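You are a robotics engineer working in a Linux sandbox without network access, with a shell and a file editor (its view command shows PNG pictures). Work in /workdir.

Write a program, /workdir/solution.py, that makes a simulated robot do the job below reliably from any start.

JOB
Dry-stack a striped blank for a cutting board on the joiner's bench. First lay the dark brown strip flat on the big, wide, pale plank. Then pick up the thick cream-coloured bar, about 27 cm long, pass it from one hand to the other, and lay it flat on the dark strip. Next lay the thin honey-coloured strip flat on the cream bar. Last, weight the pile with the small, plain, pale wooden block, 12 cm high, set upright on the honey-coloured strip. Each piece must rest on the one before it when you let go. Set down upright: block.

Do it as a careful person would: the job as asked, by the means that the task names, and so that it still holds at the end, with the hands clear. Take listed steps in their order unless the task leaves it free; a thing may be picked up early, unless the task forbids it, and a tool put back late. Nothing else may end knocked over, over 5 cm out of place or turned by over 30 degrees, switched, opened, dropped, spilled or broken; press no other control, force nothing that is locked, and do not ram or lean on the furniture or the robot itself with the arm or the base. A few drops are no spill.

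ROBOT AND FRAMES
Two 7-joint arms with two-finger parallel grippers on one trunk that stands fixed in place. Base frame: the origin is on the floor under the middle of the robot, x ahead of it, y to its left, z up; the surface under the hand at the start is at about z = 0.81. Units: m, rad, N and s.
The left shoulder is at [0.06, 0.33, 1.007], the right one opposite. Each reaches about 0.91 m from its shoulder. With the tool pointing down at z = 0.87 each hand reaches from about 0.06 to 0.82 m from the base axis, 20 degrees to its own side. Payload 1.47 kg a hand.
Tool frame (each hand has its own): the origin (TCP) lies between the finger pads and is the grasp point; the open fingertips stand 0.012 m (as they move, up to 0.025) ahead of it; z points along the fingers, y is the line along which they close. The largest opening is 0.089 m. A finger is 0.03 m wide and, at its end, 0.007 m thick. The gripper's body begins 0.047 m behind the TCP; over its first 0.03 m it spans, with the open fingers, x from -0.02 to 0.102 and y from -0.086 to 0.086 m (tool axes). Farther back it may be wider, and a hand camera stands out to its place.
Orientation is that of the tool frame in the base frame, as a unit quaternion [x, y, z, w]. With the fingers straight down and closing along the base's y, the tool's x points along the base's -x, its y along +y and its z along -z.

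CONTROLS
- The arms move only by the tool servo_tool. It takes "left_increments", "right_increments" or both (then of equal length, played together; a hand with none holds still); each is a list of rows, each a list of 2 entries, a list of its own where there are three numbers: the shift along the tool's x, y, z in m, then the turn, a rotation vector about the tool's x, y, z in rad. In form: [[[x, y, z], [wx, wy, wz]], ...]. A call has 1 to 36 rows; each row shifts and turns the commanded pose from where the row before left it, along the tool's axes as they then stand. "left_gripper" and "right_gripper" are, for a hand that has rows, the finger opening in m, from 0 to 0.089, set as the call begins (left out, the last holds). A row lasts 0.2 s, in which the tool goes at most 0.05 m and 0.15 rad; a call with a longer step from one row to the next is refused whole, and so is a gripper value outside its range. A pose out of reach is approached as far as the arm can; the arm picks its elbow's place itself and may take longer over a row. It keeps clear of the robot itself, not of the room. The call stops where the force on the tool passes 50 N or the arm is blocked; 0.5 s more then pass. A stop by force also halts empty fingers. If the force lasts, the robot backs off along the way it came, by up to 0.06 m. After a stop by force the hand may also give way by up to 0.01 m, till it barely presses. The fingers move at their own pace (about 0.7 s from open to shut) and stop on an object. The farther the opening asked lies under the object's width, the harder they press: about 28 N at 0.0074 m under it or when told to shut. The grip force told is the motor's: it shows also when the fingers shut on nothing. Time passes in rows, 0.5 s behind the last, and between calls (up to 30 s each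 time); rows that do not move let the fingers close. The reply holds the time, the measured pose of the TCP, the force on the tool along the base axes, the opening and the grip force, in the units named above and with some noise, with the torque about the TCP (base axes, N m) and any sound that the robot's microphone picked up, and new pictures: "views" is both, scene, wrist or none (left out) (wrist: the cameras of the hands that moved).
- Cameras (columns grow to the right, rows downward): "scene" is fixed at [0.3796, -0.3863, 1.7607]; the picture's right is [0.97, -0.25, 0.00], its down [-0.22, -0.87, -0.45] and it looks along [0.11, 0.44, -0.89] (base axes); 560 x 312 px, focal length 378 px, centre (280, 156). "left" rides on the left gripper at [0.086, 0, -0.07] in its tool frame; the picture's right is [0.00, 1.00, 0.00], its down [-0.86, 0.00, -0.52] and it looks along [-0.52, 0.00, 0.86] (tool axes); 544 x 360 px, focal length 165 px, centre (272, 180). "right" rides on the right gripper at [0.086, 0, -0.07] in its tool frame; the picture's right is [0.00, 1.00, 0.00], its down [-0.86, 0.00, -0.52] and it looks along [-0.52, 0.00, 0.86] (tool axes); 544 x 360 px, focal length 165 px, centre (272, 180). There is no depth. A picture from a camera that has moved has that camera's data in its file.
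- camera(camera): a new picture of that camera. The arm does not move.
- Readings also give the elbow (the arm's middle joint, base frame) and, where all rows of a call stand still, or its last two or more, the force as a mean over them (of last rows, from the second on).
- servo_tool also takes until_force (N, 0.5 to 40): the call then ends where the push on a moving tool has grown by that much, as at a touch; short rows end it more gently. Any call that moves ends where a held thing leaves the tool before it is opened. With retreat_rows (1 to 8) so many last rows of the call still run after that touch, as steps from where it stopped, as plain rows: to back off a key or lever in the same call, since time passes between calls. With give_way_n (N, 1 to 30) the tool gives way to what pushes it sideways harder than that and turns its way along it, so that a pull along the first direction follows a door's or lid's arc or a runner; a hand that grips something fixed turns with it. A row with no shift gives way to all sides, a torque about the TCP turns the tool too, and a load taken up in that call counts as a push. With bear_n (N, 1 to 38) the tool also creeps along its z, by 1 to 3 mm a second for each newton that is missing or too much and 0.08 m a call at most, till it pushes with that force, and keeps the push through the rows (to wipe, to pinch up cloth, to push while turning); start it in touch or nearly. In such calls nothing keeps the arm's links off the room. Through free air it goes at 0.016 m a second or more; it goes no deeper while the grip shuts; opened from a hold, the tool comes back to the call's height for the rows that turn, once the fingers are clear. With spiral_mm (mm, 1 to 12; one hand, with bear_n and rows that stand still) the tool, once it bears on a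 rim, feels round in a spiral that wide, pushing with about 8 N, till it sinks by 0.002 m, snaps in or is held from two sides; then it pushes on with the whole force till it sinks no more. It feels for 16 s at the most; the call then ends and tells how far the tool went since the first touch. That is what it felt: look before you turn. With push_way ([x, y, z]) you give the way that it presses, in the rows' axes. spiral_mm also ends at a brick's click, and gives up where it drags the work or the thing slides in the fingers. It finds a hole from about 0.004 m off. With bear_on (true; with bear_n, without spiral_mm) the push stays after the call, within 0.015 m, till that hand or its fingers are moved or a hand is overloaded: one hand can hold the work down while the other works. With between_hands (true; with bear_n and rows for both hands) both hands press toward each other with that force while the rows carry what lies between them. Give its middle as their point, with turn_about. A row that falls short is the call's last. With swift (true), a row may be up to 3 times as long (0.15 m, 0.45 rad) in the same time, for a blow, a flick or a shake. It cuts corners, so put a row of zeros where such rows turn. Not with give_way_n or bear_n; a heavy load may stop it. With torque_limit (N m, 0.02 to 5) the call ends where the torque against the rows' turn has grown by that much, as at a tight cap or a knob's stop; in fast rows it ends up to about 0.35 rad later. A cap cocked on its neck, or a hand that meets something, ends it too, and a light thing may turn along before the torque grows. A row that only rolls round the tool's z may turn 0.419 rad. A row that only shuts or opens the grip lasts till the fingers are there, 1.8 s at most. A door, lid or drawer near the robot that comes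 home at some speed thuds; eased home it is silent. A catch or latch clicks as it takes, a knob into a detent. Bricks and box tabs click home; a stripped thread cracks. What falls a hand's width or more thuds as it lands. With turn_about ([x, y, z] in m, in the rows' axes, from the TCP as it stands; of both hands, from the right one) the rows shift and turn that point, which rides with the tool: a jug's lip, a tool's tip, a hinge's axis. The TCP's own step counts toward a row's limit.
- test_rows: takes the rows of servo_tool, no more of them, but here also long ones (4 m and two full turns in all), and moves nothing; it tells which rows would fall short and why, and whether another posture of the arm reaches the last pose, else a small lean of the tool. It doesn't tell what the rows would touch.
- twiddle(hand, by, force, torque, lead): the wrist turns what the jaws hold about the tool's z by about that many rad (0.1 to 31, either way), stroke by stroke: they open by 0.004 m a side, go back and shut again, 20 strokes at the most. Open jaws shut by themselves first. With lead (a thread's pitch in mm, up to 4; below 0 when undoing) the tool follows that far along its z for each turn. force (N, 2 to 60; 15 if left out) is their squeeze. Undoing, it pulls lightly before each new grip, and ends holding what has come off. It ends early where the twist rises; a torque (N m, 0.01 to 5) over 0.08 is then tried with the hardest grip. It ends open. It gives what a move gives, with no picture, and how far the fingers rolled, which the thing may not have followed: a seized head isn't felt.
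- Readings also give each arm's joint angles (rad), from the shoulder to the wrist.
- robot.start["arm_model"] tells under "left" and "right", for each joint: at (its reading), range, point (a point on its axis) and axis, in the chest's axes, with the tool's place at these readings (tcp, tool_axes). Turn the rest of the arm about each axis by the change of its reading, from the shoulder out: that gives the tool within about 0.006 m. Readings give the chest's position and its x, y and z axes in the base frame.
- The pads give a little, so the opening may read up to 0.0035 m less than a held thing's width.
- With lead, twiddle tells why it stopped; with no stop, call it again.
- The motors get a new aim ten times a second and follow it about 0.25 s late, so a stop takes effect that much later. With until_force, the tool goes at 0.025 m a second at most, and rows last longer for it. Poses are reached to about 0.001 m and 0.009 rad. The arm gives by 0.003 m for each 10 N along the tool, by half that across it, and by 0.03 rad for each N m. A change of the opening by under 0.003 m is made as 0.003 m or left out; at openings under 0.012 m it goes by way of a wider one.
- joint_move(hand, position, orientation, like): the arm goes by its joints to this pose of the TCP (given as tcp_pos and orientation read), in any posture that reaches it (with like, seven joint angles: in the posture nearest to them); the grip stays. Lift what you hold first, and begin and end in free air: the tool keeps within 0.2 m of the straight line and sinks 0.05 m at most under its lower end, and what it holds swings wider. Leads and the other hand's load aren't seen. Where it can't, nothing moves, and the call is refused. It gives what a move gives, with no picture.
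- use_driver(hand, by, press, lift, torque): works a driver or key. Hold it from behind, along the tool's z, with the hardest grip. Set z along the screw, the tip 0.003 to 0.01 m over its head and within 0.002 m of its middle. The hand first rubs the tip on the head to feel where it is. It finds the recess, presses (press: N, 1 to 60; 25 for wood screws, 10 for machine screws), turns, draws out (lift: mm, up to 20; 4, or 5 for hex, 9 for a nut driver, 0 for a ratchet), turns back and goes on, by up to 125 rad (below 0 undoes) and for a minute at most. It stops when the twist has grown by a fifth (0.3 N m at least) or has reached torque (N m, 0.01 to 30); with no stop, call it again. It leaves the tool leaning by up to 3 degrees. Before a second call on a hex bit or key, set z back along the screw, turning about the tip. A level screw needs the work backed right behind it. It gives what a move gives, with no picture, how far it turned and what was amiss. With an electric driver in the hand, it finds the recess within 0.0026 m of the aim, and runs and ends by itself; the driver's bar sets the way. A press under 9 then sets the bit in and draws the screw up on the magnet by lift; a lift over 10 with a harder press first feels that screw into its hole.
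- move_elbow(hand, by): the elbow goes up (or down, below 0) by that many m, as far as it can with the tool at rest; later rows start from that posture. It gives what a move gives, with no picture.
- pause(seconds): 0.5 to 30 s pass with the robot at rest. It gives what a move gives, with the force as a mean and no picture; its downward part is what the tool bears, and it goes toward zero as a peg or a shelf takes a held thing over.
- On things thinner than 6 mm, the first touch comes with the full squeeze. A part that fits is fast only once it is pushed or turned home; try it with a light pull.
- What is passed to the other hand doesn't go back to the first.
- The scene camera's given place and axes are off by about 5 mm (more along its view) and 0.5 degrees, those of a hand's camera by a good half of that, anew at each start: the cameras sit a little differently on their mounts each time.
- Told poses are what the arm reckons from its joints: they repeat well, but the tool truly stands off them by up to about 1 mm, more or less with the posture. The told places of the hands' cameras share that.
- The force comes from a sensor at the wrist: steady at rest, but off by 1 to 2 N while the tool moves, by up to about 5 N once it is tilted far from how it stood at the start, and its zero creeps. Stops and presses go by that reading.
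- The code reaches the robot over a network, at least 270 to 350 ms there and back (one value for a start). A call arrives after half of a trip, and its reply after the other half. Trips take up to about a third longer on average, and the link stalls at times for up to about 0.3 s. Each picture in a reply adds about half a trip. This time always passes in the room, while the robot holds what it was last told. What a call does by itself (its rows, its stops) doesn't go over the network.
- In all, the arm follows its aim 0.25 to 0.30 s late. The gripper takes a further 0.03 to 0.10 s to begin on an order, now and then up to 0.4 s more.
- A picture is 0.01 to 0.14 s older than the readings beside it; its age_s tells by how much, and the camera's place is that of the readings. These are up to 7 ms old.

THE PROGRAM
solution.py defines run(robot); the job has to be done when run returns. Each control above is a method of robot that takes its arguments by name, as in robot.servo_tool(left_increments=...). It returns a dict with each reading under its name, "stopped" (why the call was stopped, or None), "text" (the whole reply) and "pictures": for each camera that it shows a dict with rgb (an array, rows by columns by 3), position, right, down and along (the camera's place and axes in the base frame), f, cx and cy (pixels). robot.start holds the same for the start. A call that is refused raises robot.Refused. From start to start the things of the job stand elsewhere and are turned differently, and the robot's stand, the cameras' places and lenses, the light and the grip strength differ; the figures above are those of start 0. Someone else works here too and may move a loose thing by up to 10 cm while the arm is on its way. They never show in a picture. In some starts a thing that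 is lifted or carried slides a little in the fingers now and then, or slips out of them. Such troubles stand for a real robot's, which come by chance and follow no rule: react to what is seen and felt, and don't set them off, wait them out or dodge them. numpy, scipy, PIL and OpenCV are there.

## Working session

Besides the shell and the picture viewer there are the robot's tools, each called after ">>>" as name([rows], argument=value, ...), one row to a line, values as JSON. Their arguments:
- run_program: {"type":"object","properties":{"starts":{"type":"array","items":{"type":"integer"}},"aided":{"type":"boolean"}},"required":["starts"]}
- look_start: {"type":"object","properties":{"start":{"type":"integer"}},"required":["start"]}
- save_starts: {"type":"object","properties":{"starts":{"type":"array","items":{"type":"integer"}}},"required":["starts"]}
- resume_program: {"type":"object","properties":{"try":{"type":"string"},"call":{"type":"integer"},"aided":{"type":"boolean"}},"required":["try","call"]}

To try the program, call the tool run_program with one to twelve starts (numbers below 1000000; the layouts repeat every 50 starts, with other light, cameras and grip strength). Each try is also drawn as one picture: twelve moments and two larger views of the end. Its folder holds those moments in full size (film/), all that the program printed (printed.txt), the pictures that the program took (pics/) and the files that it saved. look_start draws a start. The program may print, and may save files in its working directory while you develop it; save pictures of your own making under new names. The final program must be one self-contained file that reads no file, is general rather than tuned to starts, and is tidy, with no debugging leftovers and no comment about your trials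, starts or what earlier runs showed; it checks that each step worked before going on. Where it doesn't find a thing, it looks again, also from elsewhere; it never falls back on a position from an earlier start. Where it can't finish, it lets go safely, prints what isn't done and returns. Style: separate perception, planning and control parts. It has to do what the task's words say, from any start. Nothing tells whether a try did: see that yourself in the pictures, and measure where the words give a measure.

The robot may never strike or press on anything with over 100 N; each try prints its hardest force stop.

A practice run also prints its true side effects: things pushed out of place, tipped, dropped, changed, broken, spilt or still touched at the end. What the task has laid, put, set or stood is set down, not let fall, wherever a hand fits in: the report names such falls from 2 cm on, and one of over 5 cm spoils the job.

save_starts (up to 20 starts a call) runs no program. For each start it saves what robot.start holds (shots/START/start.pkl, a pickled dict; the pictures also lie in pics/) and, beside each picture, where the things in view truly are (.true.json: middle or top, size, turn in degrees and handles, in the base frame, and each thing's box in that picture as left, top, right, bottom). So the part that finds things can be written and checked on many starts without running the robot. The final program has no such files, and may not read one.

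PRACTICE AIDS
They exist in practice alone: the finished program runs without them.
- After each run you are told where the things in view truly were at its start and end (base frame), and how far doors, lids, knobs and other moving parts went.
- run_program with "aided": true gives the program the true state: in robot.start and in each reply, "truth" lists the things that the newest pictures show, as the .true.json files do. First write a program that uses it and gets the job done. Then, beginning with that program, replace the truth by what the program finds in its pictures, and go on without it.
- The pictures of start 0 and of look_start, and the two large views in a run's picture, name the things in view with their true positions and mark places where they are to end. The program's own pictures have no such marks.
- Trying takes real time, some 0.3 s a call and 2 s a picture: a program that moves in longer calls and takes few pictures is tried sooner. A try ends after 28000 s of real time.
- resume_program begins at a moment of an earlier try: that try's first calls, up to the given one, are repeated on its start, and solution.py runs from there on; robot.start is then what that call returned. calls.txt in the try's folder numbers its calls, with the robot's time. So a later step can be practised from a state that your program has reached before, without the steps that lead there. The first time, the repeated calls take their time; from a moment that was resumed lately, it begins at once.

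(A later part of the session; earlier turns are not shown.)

```bash
cd /workdir && cat src/20_perception.py
```

```text
# ======================================================================================
# Perception. Pieces are found by the outline and tint of their top face, then fitted by all
# their edges. The same fit corrects the camera mounts. Clutter comes from stereo.
# ======================================================================================

CHANNEL_WEIGHTS = np.float32([1.0, 2.5, 2.5])
TINT_AXES = np.float32([[1, 0, 0], [0, 1, -1], [0.09, 0.5, 0.5]])              # shade deepens every colour a little
ON_A_SURFACE = np.eye(6)[[0, 1, 5]] * np.array([[0.02], [0.02], [0.2]])       # twists, scaled to their spread
ANYHOW = np.diag([0.02, 0.02, 0.02, 0.2, 0.2, 0.2])
ATTITUDES = turn(np.pi / 2 * np.array([[0, -1, 0], [1, 0, 0], [0, 0, 0]]))    # with the first, second, third size up
GRID_STEP, HEADINGS = 0.004, np.radians(np.arange(0.0, 180.0, 3.0))           # of the search for a top face
WIDE_REACHES = (0.012, 0.010, 0.008, 0.007)                                   # of the first steps of a rough fit
NARROW_REACHES = (0.006, 0.004, 0.003, 0.002, 0.002)
LEANS = 0.5 * np.array([(0, 0), (1, 0), (-1, 0), (0, 1), (0, -1)])            # about a box's two level axes
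PUSH_REACH, FALL_REACH = 0.13, 0.2                                            # how far a piece gets by mishap
MOUNT_SPREAD = np.array([0.003, 0.003, 0.005, 0.006, 0.006, 0.006])


def lookup(image, pixels):
    """Bilinear samples of an image at an array of (column, row)."""
    flat = np.clip(pixels, -10, 1e4).astype(np.float32).reshape(-1, 2)
    padded = np.pad(flat, ((0, 256 - len(flat) % 256), (0, 0))).reshape(-1, 256, 2)
    values = cv2.remap(image, padded, None, cv2.INTER_LINEAR).reshape((-1,) + image.shape[2:])
    return values[:len(flat)].reshape(pixels.shape[:-1] + image.shape[2:])


def edge_tensor(colour):
    """Per pixel the xx, xy, yy of the colour gradient, scaled so that any clear edge peaks near one."""
    dx, dy = (cv2.Sobel(colour * CHANNEL_WEIGHTS, cv2.CV_32F, *order, scale=1 / 8) for order in ((1, 0), (0, 1)))
    tensor = np.dstack([(dx * dx).sum(axis=2), (dx * dy).sum(axis=2), (dy * dy).sum(axis=2)])
    strongest = cv2.dilate(np.sqrt(tensor[..., 0] + tensor[..., 2]), np.ones((5, 5), np.uint8))
    return tensor / (strongest[..., None] + 0.025) ** 2


def edge_strength(tensor, normals):
    """How strongly an edge runs across each normal, less what runs along it."""
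    x, y = normals[..., 0], normals[..., 1]
    across = tensor[..., 0] * x * x + 2 * tensor[..., 1] * x * y + tensor[..., 2] * y * y
    along = tensor[..., 0] + tensor[..., 2] - across
    return np.maximum(np.sqrt(np.maximum(across, 0.0)) - np.sqrt(np.maximum(along, 0.0)), 0.0)


class Camera:
    """What is learnt about one hand camera: how it really sits, and how it shows the plank's colour."""

    def __init__(self):
        self.mount = np.zeros(6)
        self.white = np.zeros(3, np.float32)


class View:
    """One picture, with the robot masked out of it."""

    def __init__(self, camera, picture, tool, opening, other_arm):
        self.camera = camera
        self.told = pose_of(picture["position"], Rotation.from_matrix(
            np.column_stack([picture[axis] for axis in ("right", "down", "along")])).as_matrix())
        self.f, self.middle = picture["f"], np.array([picture["cx"], picture["cy"]]) - 0.5
        logs = np.log(cv2.GaussianBlur(picture["rgb"].astype(np.float32), (0, 0), 0.7) + 4.0)
        self.colour = np.dstack([logs.mean(axis=2), logs[..., 0] - logs[..., 1], logs[..., 1] - logs[..., 2]])
        self.tints = cv2.GaussianBlur(self.colour @ TINT_AXES.T, (0, 0), 1.0)
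        self.edges = edge_tensor(self.colour)
        self.clear = self._without_robot(tool, opening, other_arm)

    @property
    def pose(self):
        return self.told @ twisted(np.eye(4), self.camera.mount)

    @property
    def eye(self):
        return self.pose[:3, 3]

    def rays(self):
        """Per pixel the way it looks in the base frame, one unit deep."""
        rows, columns = np.indices(self.colour.shape[:2])
        local = np.dstack([(np.dstack([columns, rows]) - self.middle) / self.f, np.ones(rows.shape)])
        return local @ self.pose[:3, :3].T

    def project(self, points):
        pose = self.pose
        local = (points - pose[:3, 3]) @ pose[:3, :3]
        depth = np.maximum(local[..., 2], 1e-3)
        return local[..., :2] / depth[..., None] * self.f + self.middle, depth

    def shows(self, points, others=()):
        """Whether each point is in the picture, with neither the robot nor another piece before it."""
        seen = lookup(self.clear, self.project(points)[0]) > 0.99
        for box in others:
            seen &= ~box.hides(self.eye, points)
        return seen

    def covered_by(self, boxes):
        """Which pixels show one of the boxes or lie just beside it."""
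        covered = np.zeros(self.clear.shape, np.uint8)
        for box in boxes:
            pixels, depth = self.project(transform(box.pose, box.edge_points(0.02)[0]))
            if (depth > 0.02).any():
                cv2.fillConvexPoly(covered, cv2.convexHull(np.int32(pixels[depth > 0.02])), 1)
        return cv2.dilate(covered, np.ones((11, 11), np.uint8)) > 0

    def likeness(self, piece, pixels):
        """How well the colour at these pixels fits the piece, from 0 to 1."""
        off = lookup(self.tints, pixels) - self.camera.white - np.float32(piece.tint)
        return np.exp(-0.5 * ((off / np.float32(piece.tint_spread)) ** 2).sum(axis=-1))

    def _without_robot(self, tool, opening, other_arm):
        clear = np.zeros(self.colour.shape[:2], np.uint8)
        clear[2:-2, 2:-2] = 1
        gap, ahead = opening / 2, finger_advance(opening)
        blade = [(gap, 0.012), (gap + 0.007, 0.012), (gap, -0.034), (gap + 0.016, -0.030)]
        link = [(gap, -0.034), (gap + 0.020, -0.026), (gap + 0.040, -0.048), (gap + 0.030, -0.066), (0.012, -0.066)]
        parts = [[(x, side * y, z + ahead) for x in (-0.016, 0.016) for y, z in outline]
                 for side in (-1, 1) for outline in (blade, link)]
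        parts.append(list(product((-0.02, 0.02), (-0.045, 0.045), (-0.044, -0.08))))
        for corners in parts:
            pixels = self.project(transform(tool, np.array(corners)))[0]
            cv2.fillConvexPoly(clear, cv2.convexHull(np.round(pixels).astype(np.int32)), 0)
        ways = unit(self.rays()).astype(np.float32)
        for *centre, radius in other_arm:
            towards = centre - self.eye
            clear[ways @ towards.astype(np.float32) > np.sqrt(max(towards @ towards - radius ** 2, 0.0))] = 0
        return cv2.erode(clear, np.ones((9, 9), np.uint8)).astype(np.float32)


def balance_white(views):
    """Take the palest wide patch on the front of the bench, the plank, as each camera's reference colour."""
    x, y = np.meshgrid(np.arange(0.25, 0.62, 0.005), np.arange(-0.2, 0.6, 0.005))
    points = np.dstack([x, y, np.full(x.shape, BENCH_Z + PLANK.size[2])]).reshape(-1, 3)
    for camera in {view.camera for view in views}:
        colours = np.concatenate([lookup(view.tints, view.project(points[view.shows(points)])[0])
                                  for view in views if view.camera is camera])
        camera.white = np.median(colours[colours[:, 0] > np.percentile(colours[:, 0], 65)], axis=0)


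@dataclass
class Outline:
    """Points on those edges of a box that one view shows, with the edges' normals in the picture."""
    local: np.ndarray
    follows: np.ndarray
    normals: np.ndarray

    @classmethod
    def of(cls, box, view, others):
        local, follows = box.edge_points(0.008, margin=0.003)
        eye = (view.eye - box.centre) @ box.axes
        facing = (np.sign(local) * (eye - local) > 0.002) & (np.arange(3) != follows[:, None])
        points = transform(box.pose, local)
        keep = facing.any(axis=1) & view.shows(points, others)
        points, follows = points[keep], follows[keep]
        along = unit(view.project(points + 0.001 * box.axes.T[follows])[0] - view.project(points)[0])
        return cls(local[keep], follows, along[:, ::-1] * (1, -1))

    def strength(self, view, poses):
        """Edge strength at each point, for one pose of the box or a stack of them."""
        return edge_strength(lookup(view.edges, view.project(transform(poses, self.local))[0]), self.normals)


def edge_misses(box, view, others, reach):
    """Where the pictured edges lie off the box's: points, pixel gradients, misses in pixels, weights."""
    outline = Outline.of(box, view, others)
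    points = transform(box.pose, outline.local)
    pixels, depth = view.project(points)
    radius = np.maximum(reach * view.f / depth, 1.5)[:, None]
    offsets = radius * np.linspace(-1.5, 1.5, 25)
    normals = outline.normals[:, None]
    strength = edge_strength(lookup(view.edges, pixels[:, None] + offsets[..., None] * normals), normals)
    peaks = (strength[:, 1:-1] >= strength[:, :-2]) & (strength[:, 1:-1] >= strength[:, 2:])
    merit = np.pad(peaks, ((0, 0), (1, 1))) * strength * np.exp(-(offsets / radius) ** 2)
    best = merit.argmax(axis=1)[:, None]
    around = strength ** 4 * (np.abs(offsets - np.take_along_axis(offsets, best, 1)) < 1.2) + 1e-12
    misses = (around * offsets).sum(axis=1) / around.sum(axis=1)
    slant = ((pixels - view.middle) * outline.normals).sum(axis=1)
    gradients = np.column_stack([view.f * outline.normals, -slant]) / depth[:, None] @ view.pose[:3, :3].T
    return points, gradients, misses, merit.max(axis=1, initial=0.0) ** 2


def fit_edges(boxes, views, freedom, others=(), reaches=NARROW_REACHES, cameras=()):
    """Move the boxes by the twists in `freedom`, and the mounts of `cameras`, till their edges fit."""
    size = len(freedom)
    shared = len(boxes) * size
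    values = np.concatenate([np.zeros(shared), *(camera.mount / MOUNT_SPREAD for camera in cameras)])
    fitted = list(boxes)
    for reach in reaches:
        normal, pull = np.eye(len(values)), -values
        for (k, box), view in product(enumerate(fitted), views):
            around = [*others, *fitted[:k], *fitted[k + 1:]]
            points, gradients, misses, weights = edge_misses(box, view, around, reach)
            rows = np.zeros((len(points), len(values)))
            rows[:, k * size:(k + 1) * size] = np.hstack(
                [gradients, np.cross(points - box.centre, gradients)]) @ freedom.T
            if view.camera in cameras:
                first, axes = shared + 6 * cameras.index(view.camera), view.pose[:3, :3]
                rows[:, first:first + 6] = -np.hstack(
                    [gradients @ axes, np.cross(points - view.eye, gradients) @ axes]) * MOUNT_SPREAD
            normal += 0.5 * (rows.T * weights) @ rows
            pull = pull + 0.5 * (rows.T * weights) @ misses
        values = values + np.linalg.solve(normal, pull)
        fitted = [box.at(twisted(box.pose, values[k * size:(k + 1) * size] @ freedom)) for k, box in enumerate(boxes)]
        for camera, mount in zip(cameras, values[shared:].reshape(-1, 6)):
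            camera.mount = mount * MOUNT_SPREAD
    return fitted


@dataclass(frozen=True)
class Evidence:
    """How well pictures bear out a box: mean edge strength, fit of tint, share of its top rim in view."""
    edges: float
    tint: float
    seen: float

    @property
    def score(self):
        return self.edges * min(1.0, 0.3 + self.tint) * min(1.0, 0.5 + self.seen)

    @property
    def convincing(self):
        return self.score > 0.17

    @property
    def sure(self):
        return self.score > 0.33

    @property
    def certain(self):
        return self.score > 0.42

    def beats(self, other):
        return self.score > 1.2 * other.score


def weigh(box, views, others=()):
    rim, _ = box.edge_points(0.01)
    rim = rim[rim[:, box.vertical] * np.sign(box.axes[2, box.vertical]) > box.half[box.vertical] * 0.99]
    inside = rim * np.where(np.arange(3) == box.vertical, 1.0, 0.6)
    rim, inside = transform(box.pose, rim), transform(box.pose, inside)
    sums, counts, tints, seen = np.zeros(3), np.zeros(3), [], np.zeros(len(rim), bool)
    for view in views:
        outline = Outline.of(box, view, others)
        sums += np.bincount(outline.follows, outline.strength(view, box.pose), 3)
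        counts += np.bincount(outline.follows, minlength=3)
        from_above = unit(view.eye - inside)[:, 2] > 0.1
        tints.append(view.likeness(box.piece, view.project(inside[view.shows(inside, others) & from_above])[0]))
        seen |= view.shows(rim, others)
    tints, shares = np.concatenate(tints), np.sqrt(counts)       # short edges must not be outvoted by long ones
    edges = shares @ (sums / (counts + 1)) / (shares.sum() + 1e-9)
    return Evidence(edges, (tints.sum() + 0.5) / (len(tints) + 1), seen.mean())


def weigh_all(boxes, views):
    return [weigh(box, views, [other for other in boxes if other is not box]) for box in boxes]


def vertical_edges(feet, height, views):
    """For each foot point, how strongly the pictures show an upright edge of this height on it."""
    total, looks = 0.0, 3.0
    for view in views:
        way = unit(view.project(feet + height * UP)[0] - view.project(feet)[0])
        for share in (0.2, 0.45, 0.7, 0.9):
            points = feet + share * height * UP
            seen = view.shows(points)
            total = total + seen * edge_strength(lookup(view.edges, view.project(points)[0]), way[..., ::-1] * (1, -1))
            looks = looks + seen
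    return total / looks


def plan_view(piece, points, views, others):
    """The pictures redrawn on a level grid of points: edge tensor, likeness to the piece, and what is seen at all."""
    shape = points.shape[:2]
    tensor, tint, looks = np.zeros(shape + (3,), np.float32), np.zeros(shape, np.float32), np.zeros(shape, np.float32)
    for view in views:
        pixels, depth = view.project(points)
        weight = (view.shows(points, others) * np.minimum(1.0, 0.3 / depth)).astype(np.float32)
        tensor += weight[..., None] * edge_tensor(lookup(view.colour, pixels))
        tint += weight * view.likeness(piece, pixels)
        looks += weight
    return tensor / (looks[..., None] + 0.5), tint / (looks + 1e-6), np.float32(looks > 0)


def rectangle_scores(length, width, tensor, tint, seen, posts):
    """How well a rectangle fits a plan view, for each heading and place. A tall piece has `posts` at its corners."""
    def spectrum(image):
        return fft.rfft2(np.float32(image), shape)

    def mean_under(mask, image_spectrum):
        """The mean of an image over the seen part of a symmetric mask, wherever that is laid."""
        kernel = spectrum(mask / mask.sum())
        total, share = (np.roll(fft.irfft2(layer * kernel, shape), (-span, -span), (0, 1))[:len(seen), :seen.shape[1]]
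                        for layer in (image_spectrum, seen_spectrum))
        return total / (share + 0.25)

    span = int(np.hypot(length, width) / 2 / GRID_STEP) + 5
    shape = [fft.next_fast_len(max(size + span, 2 * span + 1), real=True) for size in seen.shape]
    seen_spectrum, tint_spectrum = spectrum(seen), spectrum(tint)
    surroundings = spectrum(np.maximum(tint, 0.0) if posts is None else posts)
    offsets = np.dstack(np.meshgrid(*[np.arange(-span, span + 1) * GRID_STEP] * 2))
    for heading in HEADINGS:
        along, across = np.float32(yaw_turn(heading).T[:2, :2])
        past_end, past_side = np.abs(offsets @ along) - length / 2, np.abs(offsets @ across) - width / 2
        past = np.maximum(past_end, past_side)
        sides, ends = (np.maximum(1 - np.abs(edge) / GRID_STEP, 0) * (past < GRID_STEP)
                       for edge in (past_side, past_end))
        score = (mean_under(sides, spectrum(edge_strength(tensor, across)))
                 + 0.6 * mean_under(ends, spectrum(edge_strength(tensor, along))))
        if posts is None:
            score -= 0.3 * mean_under((past > GRID_STEP) & (past < 4 * GRID_STEP), surroundings)
        else:
            score += 1.5 * mean_under(sides * ends, surroundings)
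        fill = mean_under(past < -GRID_STEP, tint_spectrum)
        yield score * np.clip(0.3 + 2 * fill, 0.0, 1.0) + 0.6 * fill


def top_face_candidates(piece, attitude, floor, views, area, others, count):
    """The likeliest boxes for a piece that rests in `attitude` at height `floor` within `area`."""
    length, width, height = np.abs(attitude) @ piece.size
    x, y = np.meshgrid(*(np.arange(low, high, GRID_STEP) for low, high in area))
    tops, feet = (np.dstack([x, y, np.full(x.shape, floor + rise)]) for rise in (height, 0.006))
    tensor, tint, seen = plan_view(piece, tops, views, others)
    for box in others:
        taken = box.distance(feet) < 0
        tint[taken], seen[taken] = -2.0, 1.0
    posts = vertical_edges(feet, height, views) if height > 0.05 else None
    scores = np.array(list(rectangle_scores(length, width, tensor, tint, seen, posts)))
    best, heading = scores.max(axis=0), HEADINGS[scores.argmax(axis=0)]
    peaks = np.flatnonzero(best == ndimage.maximum_filter(best, size=7))
    return [Box(piece, pose_of((x.flat[k], y.flat[k], floor + height / 2), yaw_turn(heading.flat[k]) @ attitude))
            for k in peaks[np.argsort(-best.flat[peaks])[:count]]]


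def slide_lengthwise(box, views, others, reach):
    """The long edges don't fix a strip along its length: put it where its end edges show best."""
    shifts = np.arange(-reach, reach + 1e-4, 0.001)
    poses = shifted(box.pose, shifts[:, None] * box.axes[:, np.argmax(box.half)])
    total = -np.abs(shifts)
    for view in views:
        outline = Outline.of(box, view, others)
        total += outline.strength(view, poses)[:, outline.follows != np.argmax(box.half)].sum(axis=1)
    return box.at(poses[np.argmax(total)])


def refine(box, views, others, freedom=ON_A_SURFACE, slide=0.03):
    box, = fit_edges([box], views, freedom, others, reaches=(0.006, 0.004, 0.003))
    if box.vertical != np.argmax(box.half):
        box = slide_lengthwise(box, views, others, slide)
    return fit_edges([box], views, freedom, others, reaches=(0.003, 0.002, 0.002))[0]


def ranked(boxes, views, others):
    """The boxes, each with its evidence, in the order in which the pictures bear them out."""
    return sorted(((box, weigh(box, views, others)) for box in boxes), key=lambda pair: -pair[1].score)


def best_of(boxes, views, others):
    return ranked(boxes, views, others)[0]


def search(piece, views, others, area=BENCH_AREA, attitude=np.eye(3), floor=BENCH_Z, count=5):
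    """The likeliest boxes for a resting piece, each with its evidence, the best first."""
    boxes = top_face_candidates(piece, attitude, floor, views, area, others, count)
    return ranked([refine(box, views, others) for box in boxes], views, others)


def calibrate(choices, views, cameras, rng):
    """Fit each list of boxes together with the camera mounts, and keep the list and the mounts that fit best.

    Edges that run close together can mislead a fit, so each starts from the mounts learnt so far and from guesses.
    """
    def mount(mounts):
        for camera, value in zip(cameras, mounts):
            camera.mount = value

    def outcome(boxes, mounts):
        mount(mounts)
        boxes = fit_edges(boxes, views, ON_A_SURFACE, reaches=WIDE_REACHES + NARROW_REACHES, cameras=cameras)
        return sum(each.score for each in weigh_all(boxes, views)), boxes, [camera.mount for camera in cameras]

    starts = [[camera.mount for camera in cameras], *(0.5 * MOUNT_SPREAD * rng.normal(size=(2, len(cameras), 6)))]
    _, boxes, mounts = max((outcome(*pair) for pair in product(choices, starts)), key=lambda parts: parts[0])
    mount(mounts)
    return boxes


def find_pieces(views, cameras):
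    """Search the bench for all pieces, the plainest first; each one found sharpens the camera mounts."""
    balance_white(views)
    found, rng = [], np.random.default_rng(0)
    for piece in PILE:
        best, *rest = search(piece, views, found)
        rivals = [box for box, evidence in rest if evidence.score > 0.7 * best[1].score
                  and gap_between(box, best[0]) > 0.03]
        found = calibrate([[*found, box] for box in (best[0], *rivals)], views, cameras, rng)
    found = [refine(box, views, [other for other in found if other is not box]) for box in found]
    return calibrate([found], views, cameras, rng)
```

```bash
cd /workdir && ls && cat dev_tail.py && cat dev_fault.py && cat dry.sh lg.sh pv.py && ls runs 2>/dev/null | tail -15
```

```text
all_src.py
b_find.py
b_grip.py
b_grip2.py
b_grip3.py
b_len.py
b_lift.py
b_push.py
b_tq.py
b_tq2.py
build.sh
carve.pkl
carve.py
cases.py
col.py
dev_fault.py
dev_tail.py
devlib.py
dry.sh
dry40.sh
e1.py
e2.py
e3.py
e4.py
ed.py
ends.py
env.sh
explib.py
fake0.py
kin0.py
lg.sh
mkset.py
mont.py
ov.py
pics
pv.py
rack.py
runs
s1.txt
s2.txt
shots
show.py
sim.py
snap.py
solution.py
src
st.py
start0
t1.py
t2.py
t3.py
t4.py
t5.py
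t_103.py
t_a.py
t_b.py
t_c.py
t_cl.py
t_close.py
t_col.py
t_d.py
t_edge.py
t_f17.py
t_fall.py
t_find.py
t_find1.py
t_gl.py
t_grip.py
t_grip2.py
t_lean.py
t_len.py
t_mount.py
t_out.py
t_rack.py
t_slide.py
t_slides.py
t_st.py
t_topple.py
t_tq.py
tab.py
tab2.py
v
why.py
x_227.py
x_32.py
x_47.py
x_47b.py
x_cal.py
x_feat.py
x_feat2.py
x_grip.py
x_grip2.py
x_grip3.py
x_grip4.py
x_hop.py
x_l.py
x_len.py
x_len2.py
x_reg.py
x_tq.py


# ---- development logging (not part of the final program)
import pickle as _pk, time as _time, traceback as _tb
_NAMES={'maple plank':PLANK,'walnut strip':WALNUT,'maple offcut':BAR,'oak strip':OAK,'beech block':BLOCK}
class _Log:
    def __init__(s,robot):
        s.r=robot;s.start=robot.start;s.Refused=robot.Refused;s.L=[('start',{},robot.start)];s.truth={};s.f=open('dev.txt','w');s.note(robot.start)
    def note(s,r):
        for t in r.get('truth') or []:
            if t['name'] in _NAMES:
                p=_NAMES[t['name']];o=s.truth.get(p);s.truth[p]=t
                if o and np.linalg.norm(np.subtract(o['centre'],t['centre']))>.004 and p not in [q for q,_ in _job.held.values()] :
                    s.say('TRUTH',p.name,o['centre'],o['yaw'],'->',t['centre'],t['yaw'],t.get('tilt'))
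    def say(s,*a): print(len(s.L)-1,*a,file=s.f,flush=True)
    def __getattr__(s,name):
        def call(**k):
            r=getattr(s.r,name)(**k);s.L.append((name,k,r));s.note(r)
            if name=='servo_tool':
                h='left' if 'left_increments' in k else 'right'
                s.say(' .',h[0],len(k[h+'_increments']),{a:b for a,b in k.items() if 'incr' not in a} or '',np.round(r[h+'_tcp_pos'],3),'F',np.round(r[h+'_contact_force'],1),'op %.4f %.0fN'%(r[h+'_opening'],r[h+'_grasp_force']),'t%.0f'%r['time_s'],r['stopped'] or '',r.get('sound') or '')
            if name=='pause': s.say(' p',*[np.round(r[h+k],2) for h in HANDS for k in('_contact_force','_ft_torque') if r[h+'_opening']<.0885 or r[h+'_tcp_pos'][2]<1.05])
            if name=='joint_move': s.say(' j',k['hand'][0],np.round(r[k['hand']+'_joint angles'],2),'t%.0f'%r['time_s'],r['stopped'] or '')
            return r
        return call
    def err(s,b):
        t=s.truth.get(b.piece)
        if not t: return str(np.round(b.centre,3))
        a=np.degrees(np.arctan2(b.axes[1,0],b.axes[0,0]))-t['yaw']-(90 if b.piece is BLOCK else 0)
        return 'err(%.1f %.1f %.1f | %.1f) tilt %.1f/%s'%(*((b.centre-t['centre'])*1e3),(a+90)%180-90,np.degrees(b.tilt),t.get('tilt'))
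_SN=[]
def _snap(name):
    old=globals()[name]
    def new(*a,**k):
        j=_job;_SN.append(dict(i=len(_log.L)-1,fn=name,boxes={p.name:b.pose for p,b in j.boxes.items()},held={h:(p.name,dict(g.__dict__)) for h,(p,g) in j.held.items()},laid=[p.name for p in j.laid],front=j.front,H=np.float32(j.clutter.heights)));return old(*a,**k)
    globals()[name]=new
_snap('plan_pick');_snap('plan_put')
def _describe(g,box):
    f=(box.pose@g.pose);lean=np.degrees(np.arccos(min(1,-f[2,2])))
    return 'w%.0f+%.0f off%+.0f lean%.0f cam%s'%(g.width*1e3,(g.opening-g.width)*1e3,g.pose[0,3]*1e3,lean,'T' if f[2,0]>.01 else 'U' if f[2,0]<-.01 else '-')
def _wrap(name,report,owner=None):
    old=getattr(owner,name) if owner else globals()[name]
    def new(*a,**k):
        t=_time.process_time();r=old(*a,**k);text=report(r,*a,**k)
        if text: _log.say(name,text,'[%.1fs]'%(_time.process_time()-t))
        return r
    setattr(owner,name,new) if owner else globals().__setitem__(name,new)
_ev=lambda e:'e%.2f t%.2f s%.2f =%.2f'%(e.edges,e.tint,e.seen,e.score)
_wrap('find_pieces',lambda r,v,c:'; '.join(_log.err(b)+' '+_ev(weigh(b,v,[o for o in r if o is not b])) for b in r))
_wrap('relocate',lambda r,b,v,o,*a,**k:'%s %dv moved %.1f %s %s'%(b.piece.name,len(v),gap_between(b,r[0])*1e3,_log.err(r[0]),_ev(r[1])))
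Job.sight.__defaults__=(relocate,)
_wrap('nudge',lambda r,b,v,o:'%s moved %.1f %s %s'%(b.piece.name,gap_between(b,r[0])*1e3,_log.err(r[0]),_ev(r[1])))
_wrap('bench_front',lambda r,*a:'%.3f'%r)
_wrap('find_fallen',lambda r,p,v,o,a:'%s %s %s'%(p.name,_log.err(r[0]),_ev(r[1])))
_wrap('plan_pick',lambda r,s,h,ro,la,b,*a,**k:'%s %s %.1f %s'%(b.piece.name,h,r.cost,r.grasp and _describe(r.grasp,b)))
_wrap('plan_drag',lambda r,s,ro,b,sh:'%.1f %s'%(r.cost,np.round(sh,3)))
_wrap('plan_put',lambda r,*a,**k:'%.1f'%r.cost)
_wrap('plan_travel',lambda r,*a,**k:r.cost>1.5 and '%.1f'%r.cost)
_wrap('check_grip',lambda r,j,h,v:v and '%s %s %s'%(h,_log.err(j.in_hand(h)),_ev(weigh(j.in_hand(h),v,j.others(j.held[h][0])))),Job)
MAX_SETBACKS=6
def run(robot):
    global _log,_job,print
    _log=_Log(robot);_job=Job(_log);_p=print
    print=lambda *a,**k:_p(*a,**k) if k else (_p(*a),_log.say('##',*a))
    try: _job.run()
    except Exception: _log.say(_tb.format_exc());raise
    finally:
        _log.say('cpu %.0f'%_time.process_time())
        for _,_,r in _log.L:
            for p in r.get('pictures',{}).values(): p['rgb']=cv2.imencode('.png',np.ascontiguousarray(p['rgb']))[1]
        _pk.dump(_SN,open('snap.pkl','wb'))
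        _pk.dump(_log.L,open('log.pkl','wb'))

# ---- fault injection (development only): let go of pieces part way through their carry
def _inject():
    old=Job.carry;st={}
    def carry(j,hand,spots,offer=False):
        if not st:
            rng=np.random.default_rng(int(abs(np.sum(j.body.robot.start['left_joint angles']))*1e6));st['rng']=rng
            st['todo']=[(BLOCK,False),[(WALNUT,False),(BAR,True),(BAR,False),(OAK,False)][rng.integers(4)]]
        piece,grasp=j.held[hand];rng=st['rng']
        if (piece,offer) not in st['todo']: return old(j,hand,spots,offer)
        st['todo'].remove((piece,offer))
        plan=plan_put(j.rehearsal(hand),hand,j.room(hand),piece,grasp,j.spots(j.in_hand(hand)),offer)
        k=max(2,int(len(plan.path)*rng.uniform(.2,1.1)));j.body.follow(hand,plan.path[:k],CARRY_PACE)
        if piece is BLOCK and j.body.pose(hand)[0,3]<j.front+.3:
            a=rng.uniform(0,6.3);j.body.go(hand,twisted(j.body.pose(hand),np.array([0,0,.012,.35*np.cos(a),.35*np.sin(a),0])),CARRY_PACE)
        j.body.set_fingers(hand,WIDE_OPEN);_log.say('FAULT',piece.name,np.round(j.in_hand(hand).centre,3))
        raise Trouble('injected slip')
    Job.carry=carry
_inject()
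MAX_SETBACKS=10
. ./env.sh; n=$#; h=$(( (n+1)/2 )); A=$(echo "$@" | cut -d' ' -f1-$h); B=$(echo "$@" | cut -d' ' -f$((h+1))-)
python3 sim.py $A > s1.txt 2>&1 &  python3 sim.py $B > s2.txt 2>&1; wait; cat s1.txt s2.txt
# compact dev log without survey moves: lg.sh RUN [from] [to]
awk -v a=${2:-0} -v b=${3:-9999} '$1+0>=a && $1+0<=b' runs/$1/dev.txt | grep -v "gripper': 0.089} .*N t[0-9]* *$" | grep -v '^[0-9]*  j .*t[0-9]* *$' | sed "s/np.float64//; s/; the commanded pose is now the measured one//; s/'left_gripper'/g/; s/'right_gripper'/g/; s/ tilt 0.0\/0//; s/the force on the tool changed by as much as was asked/TOUCH/; s/  */ /g" | cut -c1-190
"""Views from the saved pictures of a run without a log."""
from devlib import *
import json,os
def pic_views(run):
    cams={h:S.Camera() for h in S.HANDS};files={int(os.path.basename(f).split('_')[0]):f for f in glob.glob(f'runs/{run}/pics/*.png') if not os.path.basename(f).startswith('000')}
    look=S.unit(np.array([-0.5150,0,0.8572]));R=np.column_stack([(0,1,0),np.cross(look,(0,1,0)),look]);mount=S.pose_of((0.086,0,-0.07),R)
    def view(i,opening=.089):
        f=files[i];h=f[:-4].split('_')[-1];d=json.load(open(f[:-4]+'.json'));d=d.get('camera',d) if isinstance(d.get('camera'),dict) else d
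        d['rgb']=cv2.imread(f)[:,:,::-1].copy()
        told=S.pose_of(d['position'],Rotation.from_matrix(np.column_stack([d[a] for a in('right','down','along')])).as_matrix())
        t=told@S.inverse(mount);v=S.View(cams[h],d,t,opening,[]);v.rgb=d['rgb'];v.tool=t;return v
    idx=sorted(files);first=[view(i) for i in idx[:12]];f=f'runs/{run}/cal2.pkl'
    if not os.path.exists(f):
        b=S.find_pieces(first,list(cams.values()));pickle.dump(([c.mount for c in cams.values()],[x.pose for x in b]),open(f,'wb'))
    M,P=pickle.load(open(f,'rb'))
    for c,m in zip(cams.values(),M): c.mount=m
    S.balance_white(first)
    return view,idx,{p:S.Box(p,x) for p,x in zip(S.PILE,P)}
def flat(p,c,yaw): return S.Box(p,S.pose_of(c,S.yaw_turn(np.radians(yaw))))
def say(b): return '%s %s yaw %.0f tilt %.1f'%(b.piece.name,np.round(b.centre,3),np.degrees(np.arctan2(b.axes[1,0],b.axes[0,0])),np.degrees(b.tilt))
021_start256
021_start257
022_start40
022_start41
022_start42
022_start43
022_start44
022_start45
022_start46
022_start47
022_start48
022_start49
023_start47
024_start47
025_start47
```

```bash
cd /workdir && cat sim.py && cat b_lift.py && cat x_47.py && cat x_47b.py
```

```text
"""Kinematic dry run of the job with true boxes instead of perception."""
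from devlib import *
import json,time,os
def things_of(n):
    T={}
    for f in glob.glob(f'shots/{n}/pics/*.true.json'):
        for t in json.load(open(f))['things']: T[t['name']]=t
    return T
def model_clutter(n):
    f=f'runs/005_start{n}/clutter.pkl'
    if os.path.exists(f):
        H=pickle.load(open(f,'rb'));return np.where(H>1.1,0,H)
    for f in sorted(glob.glob(f'runs/*_start{n}/snap.pkl')):
        sn=pickle.load(open(f,'rb'))
        if sn: return sn[0]['H']
    T=things_of(n);c=S.Clutter.cells()[:,:,0,:2];H=np.zeros(c.shape[:2])
    m=np.array(T['joiner mallet']['centre'][:2]) if 'joiner mallet' in T else np.array([.48,-.4])
    def put(ctr,size,yaw,top):
        l=np.abs((c-ctr)@S.yaw_turn(np.radians(yaw))[:2,:2]);H[(l<np.array(size)/2+.004).all(-1)]=top
    put(m,(.26,.03),0,.86);put(m+(.09,0),(.08,.085),0,.94);put(m+(.08,-.074),(.08,.05),0,.94)
    put(m+(.176,.696),(.161,.085),-75,.94);put(m+(.136,.891),(.09,.09),0,.94);put(m+(.296,.106),(.25,.13),-94,.88)
    return H
VERBOSE=int(os.environ.get('V',0))
def clear(room,sp):
    p,r=sp[...,:3],sp[...,3];x,z=p[...,0],p[...,2]
    D={'rack':np.hypot(np.maximum(room.rack-x,0),np.maximum(S.RACK_Z-z,0)),'clut':room.clutter.distance(p),'wall':room.wall-x,'own':room.robot_distance(p)}
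    for b in room.boxes: D[b.piece.name[:5]]=b.distance(p)
    o=[]
    for k,d in D.items():
        d=d-r;lim=np.where(r<.009,-.001,.006) if k not in('clut','wall','rack') else .008
        if (d<lim).any(): i=np.unravel_index(np.argmin(np.where(d<lim,d,9)),d.shape);n=i[-1];o.append('%s %.0f(%s)'%(k,d[i]*1e3,'arm%d'%n if n<11 else 'blade' if n<29 else 'link%d'%((n-29)%5) if n<39 else 'mid%d'%(n-39) if n<46 else 'load'))
    return ' '.join(o)
class Fake:
    class Refused(Exception): pass
    def __init__(s,n):
        s.start=pickle.load(open(f'shots/{n}/start.pkl','rb'));s.st=dict(s.start);s.arms={h:S.Arm(h,s.start) for h in S.HANDS};s.rows=0;s.calls=0
        T=things_of(n);s.front=T['long pine plank']['centre'][0]-.48 if 'long pine plank' in T else .29 if n in(18,32) else .34
    def pause(s,seconds): return s.st
    def joint_move(s,hand,position,orientation,like):
        q=np.array(like)[None];A=s.arms[hand];goal=S.pose_of(position,Rotation.from_quat(orientation).as_matrix())
        for P in S.straight_paths(A.tool_pose(q),goal[None],12)[0]: q,e=A.follow(q,P[None])
        s.st={**s.st,hand+'_joint angles':q[0],hand+'_tcp_pos':np.array(position),hand+'_orientation':orientation};return s.st
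    def servo_tool(s,until_force=None,**k):
        st=dict(s.st);st['stopped']=None;s.calls+=1
        for h in S.HANDS:
            q=np.array(st[h+'_joint angles'])[None];P=s.arms[h].tool_pose(q)[0]
            rows=k.get(h+'_increments',[]);assert len(rows)<=36;SP=[]
            for a,w in rows:
                assert np.linalg.norm(a)<=.05 and np.linalg.norm(w)<=.15
                P=P@S.pose_of(a,S.turn(w));q,e=s.arms[h].follow(q,P[None]);s.rows+=1
                if VERBOSE and s.job.boxes:
                    loc=S.hand_spheres(k.get(h+'_gripper',st[h+'_opening']) if len(rows)>1 else st[h+'_opening'])
                    if h in s.job.held: p,g=s.job.held[h];loc=np.vstack([loc,S.placed_spheres(S.inverse(g.pose),np.pad(S.Box(p,np.eye(4)).edge_points(.02)[0],((0,0),(0,1))))])
                    SP.append(np.vstack([s.arms[h].spheres(q[0]),S.placed_spheres(P,loc)]))
                if until_force and s.job.held.get(h):
                    p,g=s.job.held[h];b=S.Box(p,P@S.inverse(g.pose))
                    if b.bottom<S.settled(b,s.job.others(p)).bottom: st['stopped']='touch';break
            P=s.arms[h].tool_pose(q)[0]
            if len(SP)>1 and clear(s.job.room(h),np.array(SP)): print('   ',h[0],len(s.job.laid),len(rows),P[:3,3].round(3),q[0].round(1),clear(s.job.room(h),np.array(SP)))
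            st[h+'_joint angles']=q[0];st[h+'_tcp_pos']=P[:3,3];st[h+'_orientation']=Rotation.from_matrix(P[:3,:3]).as_quat()
            if h+'_gripper' in k:
                g=k[h+'_gripper'];st[h+'_opening']=g+S.SQUEEZE if g<st[h+'_opening']-0.02 and len(rows)==1 else g
        s.st=st;return st
def describe(g,box):
    f=(box.pose@g.pose);lean=np.degrees(np.arccos(min(1,-f[2,2])));off=g.pose[0,3]
    return 'w%.0f+%.0f off%+.0f lean%.0f hd%.0f cam%s'%(g.width*1e3,(g.opening-g.width)*1e3,off*1e3,lean,np.degrees(np.arctan2(f[1,2],f[0,2])) if lean>1 else np.degrees(np.arctan2(f[1,0],f[0,0])),'T' if f[2,0]>.01 else 'U' if f[2,0]<-.01 else '-')
class Dry(S.Job):
    def look(s,*h): return []
    def sight(s,p,v,f=None): return S.Evidence(1,1,1)
    def check_grip(s,h,v): pass
    def take_stock(s):
        if s.boxes: raise SystemError
        [s.tour(h,S.SURVEY,np.zeros(3)) for h in S.HANDS];s.boxes=s.tb;s.clutter=S.Clutter(s.H);s.front=s.body.robot.front
S.relocate=lambda b,v,o:(b,S.Evidence(1,1,1));S.nudge=lambda b,v,o:(b,S.Evidence(1,1,1) if sys._getframe(1).f_code.co_name=='track' or not os.environ.get('LOOK') else S.Evidence(.2,1,1));S.weigh=lambda *a:S.Evidence(1,1,1)
OUT=[]
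pp=S.plan_pick
def plan_pick(start,hand,room,later,box,spots,*a,**k):
    t0=time.time();p=pp(start,hand,room,later,box,spots,*a,**k)
    OUT.append((box.piece.name,hand,p.cost,p.grasp and describe(p.grasp,box),time.time()-t0));return p
S.plan_pick=plan_pick
pu=S.plan_put;PUT=[];TOUR=[]
def plan_put(*a,**k):
    p=pu(*a,**k);PUT.append(round(p.cost,1));return p
S.plan_put=plan_put
pt=S.plan_travel
def plan_travel(*a):
    p=pt(*a)
    if sys._getframe(2).f_code.co_name=='check_pile' or p.cost>3: TOUR.append(round(p.cost,1))
    return p
S.plan_travel=plan_travel
def dry(n,mod=None):
    f=Fake(n);j=f.job=Dry(f);j.tb=true_boxes(things_of(n).values());j.H=model_clutter(n);OUT.clear();PUT.clear();TOUR.clear();t0=time.time()
    if len(j.tb)<5: print(n,'missing');return
    if mod: mod(j)
    S.print=lambda *a: None if a[0].startswith(('Laying','The blank')) else print('   ',*a)
    try: j.run()
    except SystemError: pass
    best={}
    for i,(nm,h,c,d,t) in enumerate(OUT):
        key=nm+('2' if nm=='cream bar' and i>3 else '')
        if d and (key not in best or c<best[key][0]): best[key]=(c,h,d)
    print(n,'%.0fs'%(time.time()-t0),'|'.join('%s %.1f %s'%(h[0],c,d) for c,h,d in best.values()),'|put',*PUT,'|tour',*TOUR,flush=True)
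    return j
if __name__=='__main__':
    for n in map(int,sys.argv[1:]): j=dry(n)
    if len(sys.argv)==2 and not VERBOSE: print(*OUT,sep='\n');print(j.body.robot.rows,j.body.robot.calls,[j.body.joints(h).round(2) for h in S.HANDS])
from b_grip import *
def pushed_along(box,vs,oth):
    moved,rival=S.refit(box,vs,oth);return rival.score/S.weigh(box,vs,oth).score if S.gap_between(moved,box)>0.02 else 0.0
out=[]
for run in sys.argv[2:]:
    L=pickle.load(open(f'runs/{run}/log.pkl','rb'))
    for n,h,box,t,vs,oth,th,txt in cases(run):
        if th is None or box.piece is S.BLOCK or L[n-2][1].get(h+'_gripper',1)>.046 or len(vs)>1: continue
        off=(np.array(th['centre'])-box.centre)@box.axes[:,0];true=box.at(S.shifted(box.pose,off*box.axes[:,0]))
        r=[]
        for d in (rng.normal()*.002,.07,-.07):
            b=S.gripped(true.at(S.shifted(true.pose,d*true.axes[:,0])),t,vs,oth);r+=[pushed_along(b,vs,oth),np.degrees(b.tilt)]
        out.append((run,n,box.piece.name,*r))
    pickle.dump(out,open(f'v/lift{sys.argv[1]}.pkl','wb'))
from pv import *
from mont import mont
view,idx,B=pic_views('022_start47')
print(*map(say,B.values()),sep='\n')
pile=[B[S.PLANK],flat(S.WALNUT,(.398,.177,.837),-90),flat(S.BAR,(.397,.176,.855),90),B[S.BLOCK]]
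v=view(128,.0504);print(v.tool[:3,3])
belief=flat(S.OAK,(.640,-.091,.843),-90);g=S.inverse(belief.pose)@v.tool
T=[]
for i in (128,131,134):
    v=view(i,.0504);b=S.Box(S.OAK,v.tool@S.inverse(g));r=S.gripped(b,v.tool,[v],pile)
    print(i,say(b),S.weigh(b,[v],pile),'->',say(r),S.weigh(r,[v],pile))
    T.append(draw(v,[b],1.2));T.append(draw(v,[r],1.2))
    pv_=v.tool[:3,3];ac=v.tool[:3,1]
    res=[]
    for s in (-.1,-.075,-.05,-.025,0,.025,.05,.075,.1):
        best=None
        for tip in 0.08*np.arange(-5,6):
            c=b.at(S.pose_of(pv_,S.turn(tip*ac))@S.shifted(b.pose,-pv_+s*b.axes[:,0]))
            fr=np.kron(np.eye(2),[ac,c.axes[:,0],np.cross(ac,c.axes[:,0])])*np.array([[0.002,.01,0.01,.15,0.02,0.02]]).T
            f,=S.fit_edges([c],[v],fr,pile);e=S.weigh(f,[v],pile)
            if best is None or e.edges>best[0]: best=(e.edges,e.tint,f)
        print('   ',s,'%.2f t%.2f'%best[:2],say(best[2]))
mont(T,'v/a.png',2,1.0)
from pv import *
import time
view,idx,B=pic_views('022_start47')
vs=[view(i) for i in idx if 146<=i<=173];print(len(vs))
plank,block=B[S.PLANK],B[S.BLOCK];wal=flat(S.WALNUT,(.398,.177,.837),-90);bar=flat(S.BAR,(.397,.176,.855),90);oak=flat(S.OAK,(.398,.179,.873),-90)
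def go(tag,f,*a):
    t=time.time();b,e=f(*a);print(tag,say(b),'%.2f (e%.2f t%.2f s%.2f) %.1fs'%(e.score,e.edges,e.tint,e.seen,time.time()-t));return b
o1=go('oak reloc',S.relocate,oak,vs,[plank,block,wal,bar])
o2=go('oak again',S.find_again,oak,vs,[plank,block,wal,bar])
o3=go('oak fallen, no pile',S.find_fallen,S.OAK,vs,[plank,block],S.area_round(oak,.2))
for o in (o1,o3):
    go('bar reloc',S.relocate,bar,vs,[plank,block,wal,o])
    b2=go('bar again',S.find_again,bar,vs,[plank,block,wal,o])
    go('bar fallen',S.find_fallen,S.BAR,vs,[plank,block,wal,o],S.area_round(bar,.2))
    go('wal reloc',S.relocate,wal,vs,[plank,block,b2,o])
    go('oak again 2',S.find_again,o,vs,[plank,block,wal,b2])
```

```bash
cd /workdir && for r in 023 024 025; do ls runs/${r}_start47; head -c 1500 runs/${r}_start47/printed.txt; echo; done; cat t_tq.py; cat b_tq2.py; cat x_tq.py; sed -n 105,140p runs/022_start47/calls.txt | cut -c1-200
```

```text
calls.txt
film
film.png
pics
printed.txt
solution.py
{'name': 'walnut strip', 'centre': [0.398, 0.177, 0.837], 'size': [0.28, 0.05, 0.014], 'yaw': -90.0, 'tilt': 0, 'foot_top_z': [0.83, 0.844]}
{'name': 'maple offcut', 'centre': [0.397, 0.176, 0.855], 'size': [0.27, 0.06, 0.022], 'yaw': 90.0, 'tilt': 0, 'foot_top_z': [0.844, 0.866]}
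{'name': 'oak strip', 'centre': [0.482, 0.249, 0.877], 'size': [0.24, 0.05, 0.014], 'yaw': -93.0, 'tilt': 19, 'foot_top_z': [0.83, 0.924]}
{'left_tcp_pos': [0.4772, 0.1778, 0.9286], 'left_orientation': [-0.663, 0.672, -0.232, -0.235], 'left_contact_force': [-0.3, -0.7, -0.1], 'left_mean force': [-0.45, -0.83, -0.13], 'left_ft_torque': [0.13, -0.03, 0.0], 'left_opening': 0.0507, 'left_grasp_force': 27.1, 'left_joint angles': [0.428, -0.052, -0.356, 2.318, 0.805, 1.002, -2.007], 'left_elbow': [0.098, 0.3332, 1.3019], "left joints allow a turn about the tool's z of": [1.047, -5.061]}
{'left_contact_force': [-0.4, -0.8, -0.2], 'left_mean force': [-0.42, -0.72, -0.24], 'left_ft_torque': [0.14, -0.05, -0.01], 'left_grasp_force': 28.9}

calls.txt
film
film.png
pics
printed.txt
solution.py
{'name': 'walnut strip', 'centre': [0.399, 0.177, 0.837], 'size': [0.28, 0.05, 0.014], 'yaw': -90.0, 'tilt': 0, 'foot_top_z': [0.83, 0.844]}
{'name': 'maple offcut', 'centre': [0.397, 0.176, 0.855], 'size': [0.27, 0.06, 0.022], 'yaw': 90.0, 'tilt': 0, 'foot_top_z': [0.844, 0.866]}
{'name': 'oak strip', 'centre': [0.638, -0.016, 0.832], 'size': [0.24, 0.05, 0.014], 'yaw': -89.0, 'tilt': 7, 'foot_top_z': [0.81, 0.854]}
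{'left_tcp_pos': [0.6402, -0.09, 0.8649], 'left_orientation': [-0.655, 0.657, -0.264, -0.266], 'left_contact_force': [-0.5, -1.2, 0.1], 'left_mean force': [-0.41, -1.15, 0.11], 'left_ft_torque': [0.19, -0.09, 0.01], 'left_opening': 0.0504, 'left_grasp_force': 27.9, 'left_joint angles': [0.576, 0.777, -0.157, 1.395, 1.091, 0.904, -1.775], 'left_elbow': [0.268, 0.2052, 1.18], "left joints allow a turn about the tool's z of": [2.269, -4.887]}
{'left_contact_force': [-0.5, -0.9, 0.0], 'left_mean force': [-0.43, -1.03, 0.06], 'left_ft_torque': [0.16, -0.08, 0.02], 'left_grasp_force': 28.5}

calls.txt
film
film.png
pics
printed.txt
solution.py
{'name': 'walnut strip', 'centre': [0.399, 0.177, 0.837], 'size': [0.28, 0.05, 0.014], 'yaw': -90.0, 'tilt': 0, 'foot_top_z': [0.83, 0.844]}
{'name': 'maple offcut', 'centre': [0.397, 0.176, 0.855], 'size': [0.27, 0.06, 0.022], 'yaw': 90.0, 'tilt': 0, 'foot_top_z': [0.844, 0.866]}
{'name': 'oak strip', 'centre': [0.64, -0.091, 0.817], 'size': [0.24, 0.05, 0.014], 'yaw': -90.0, 'tilt': 0, 'foot_top_z': [0.81, 0.824]}
{'left_tcp_pos': [0.6405, -0.0518, 0.8788], 'left_orientation': [0.658, -0.654, 0.265, 0.265], 'left_contact_force': [-0.6, -0.8, 1.2], 'left_mean force': [-0.58, -0.77, 1.07], 'left_ft_torque': [0.2, -0.08, 0.02], 'left_opening': 0.0837, 'left_grasp_force': 0.0, 'left_joint angles': [0.552, 0.7, -0.192, 1.482, 1.1, 0.944, -1.82], 'left_elbow': [0.26, 0.2192, 1.1979], "left joints allow a turn about the tool's z of": [1.222, -4.887]}
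{'left_contact_force': [-0.6, -0.8, 0.9], 'left_mean force': [-0.57, -0.76, 1.04], 'left_ft_torque': [0.17, -0.09, 0.03], 'left_grasp_force': 0.1}

from devlib import *
np.set_printoptions(precision=3,suppress=True,linewidth=200)
for run in ['006_start16','008_start3','008_start9','008_start14','008_start22']:
    L=pickle.load(open(f'runs/{run}/log.pkl','rb'));T={}
    for i,(nm,k,r) in enumerate(L):
        for t in r.get('truth') or []: T[t['name']]=t
        if nm!='servo_tool': continue
        for h in S.HANDS:
            if k.get(h+'_gripper',1)<0.05 and len(k[h+'_increments'])==1 and i+1<len(L) and L[i+1][0]=='servo_tool' and h+'_increments' in L[i+1][1]:
                a,b=[x[2] for x in L[:i] if x[0]=='servo_tool'][-1],L[i+1][2];tb=true_boxes(T.values());P=tool(r,h)
                piece=min(S.PILE[1:],key=lambda p:tb[p].distance(P[None,:3,3])[0])
                dF=np.subtract(b[h+'_contact_force'],a[h+'_contact_force']);dT=np.subtract(b[h+'_ft_torque'],a[h+'_ft_torque'])
                print(run,i,piece.name,'dF',dF,'dT',dT,'lever',np.array([dT[1],-dT[0]])/-dF[2],'true',(tb[piece].centre-P[:3,3])[:2],np.array(a[h+'_ft_torque']))
from devlib import *
import os
np.set_printoptions(precision=3,suppress=True,linewidth=200)
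if not os.path.exists('v/tq.pkl'):
  out=[]
  for run in sorted(r[5:] for r in glob.glob('runs/0*') if r[5:8] in ('015','016','018','019','020','021')):
    L=pickle.load(open(f'runs/{run}/log.pkl','rb'))
    for i,(n,k,r) in enumerate(L):
        if n!='servo_tool' or 'until_force' not in k or i+3>=len(L): continue
        h='left' if 'left_increments' in k else 'right'
        n1,k1,r1=L[i+1];n2,k2,r2=L[i+2];n3,k3,r3=L[i+3]
        if n1!='servo_tool' or k1.get(h+'_gripper',1)>0.046 or n2!='servo_tool' or h+'_increments' not in k2 or n3!='camera' or r2[h+'_grasp_force']<10: continue
        T=tool(r2,h);tb=[t for t in r3['truth'] if t['name'] in NAMES and t['name']!='maple plank']
        if not tb: continue
        t=min(tb,key=lambda t:np.linalg.norm(t['centre']-T[:3,3]))
        d=np.array(t['centre'])-T[:3,3]
        if np.linalg.norm(d)>.13: continue
        g=lambda r:np.array(r[h+'_contact_force']+r[h+'_ft_torque'])
        pre=[x[2] for x in L[:i] if x[0]=='servo_tool'][-1]
        out.append(dict(run=run,i=i,name=t['name'],T=T,d=d,pre=g(pre),at=g(r),shut=g(r1),up=g(r2),tilt=t.get('tilt',0),grip=r2[h+'_grasp_force']))
  pickle.dump(out,open('v/tq.pkl','wb'))
out=pickle.load(open('v/tq.pkl','rb'))
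for name in ('walnut strip','maple offcut','oak strip','beech block'):
  A=[x for x in out if x['name']==name]
  for ref in ('at','pre'):
    D=np.array([x['up']-x[ref] for x in A]);T=np.array([x['T'] for x in A]);d=np.array([x['d'] for x in A])
    y,z=T[:,:3,1],T[:,:3,2]
    best=[]
    for Lz in np.arange(.1,.24,.005):
        ts=((D[:,3:]+np.cross(Lz*z,D[:,:3]))*y).sum(1);lev=(np.cross(Lz*z+d,[0,0,-1])*y).sum(1)
        W=ts@lev/(lev@lev);r=ts/W-lev;r2=ts/-D[:,2]-lev
        best.append((r.std(),Lz,W,np.percentile(np.abs(r),[50,90,100]),np.percentile(np.abs(r2),[50,90,100])))
    print(name,ref,len(A),'dFz %.2f'%D[:,2].mean(),*min(best,key=lambda b:b[0])[1:])
print(np.percentile([x['grip'] for x in out],[0,10,50,100]))
print(sorted([(x['tilt'],x['run'],x['i'],x['name'],round(float(np.linalg.norm(x['d'][:2])),3),x['grip']) for x in out],reverse=True)[:8])
from devlib import *
np.set_printoptions(precision=3,suppress=True,linewidth=200)
for run in ['021_start250','021_start256','020_start232']:
    L=pickle.load(open(f'runs/{run}/log.pkl','rb'))
    R=[(i,n,k,r) for i,(n,k,r) in enumerate(L) if n=='servo_tool']
    # left hand at rest while the right one works
    A=[r for i,n,k,r in R if 17<i<45 and 'right_increments' in k]
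    F=np.array([r['left_contact_force'] for r in A]);T=np.array([r['left_ft_torque'] for r in A])
    print(run,len(A),'F',F.mean(0),F.std(0),'T',T.mean(0),T.std(0),'corr',np.corrcoef(F[:,0],T[:,1])[0,1],np.corrcoef(F[:,1],T[:,0])[0,1])
L=pickle.load(open(f'runs/020_start232/log.pkl','rb'))
for i in range(133,152):
    n,k,r=L[i]
    if n=='servo_tool': print(i,len(k['right_increments']),r['right_contact_force'],r['right_ft_torque'],r['right_opening'],r['right_grasp_force'])
print(L[140][2]['text'])
print(L[142][2].keys())
105 286.7 s servo_tool
106 287.1 s camera
107 287.7 s camera
108 291.5 s servo_tool
109 291.9 s camera
110 294.5 s servo_tool
111 300.7 s servo_tool
112 302.7 s servo_tool
113 304.1 s servo_tool
114 306.6 s servo_tool
115 310.4 s servo_tool
116 311.6 s joint_move
117 313.1 s servo_tool
118 314.3 s joint_move
119 317.7 s servo_tool
120 318.1 s camera
121 320.3 s servo_tool
122 320.9 s camera
123 323.1 s servo_tool
124 323.4 s camera
125 329.0 s servo_tool
126 329.3 s camera
127 331.5 s servo_tool
128 331.8 s camera
129 334.2 s servo_tool
130 334.7 s camera
131 340.6 s servo_tool
132 341.9 s joint_move
133 344.3 s servo_tool
134 344.6 s camera
135 346.9 s servo_tool
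136 347.3 s camera
137 349.6 s servo_tool
138 349.9 s camera
139 355.6 s servo_tool
140 356.0 s camera
```

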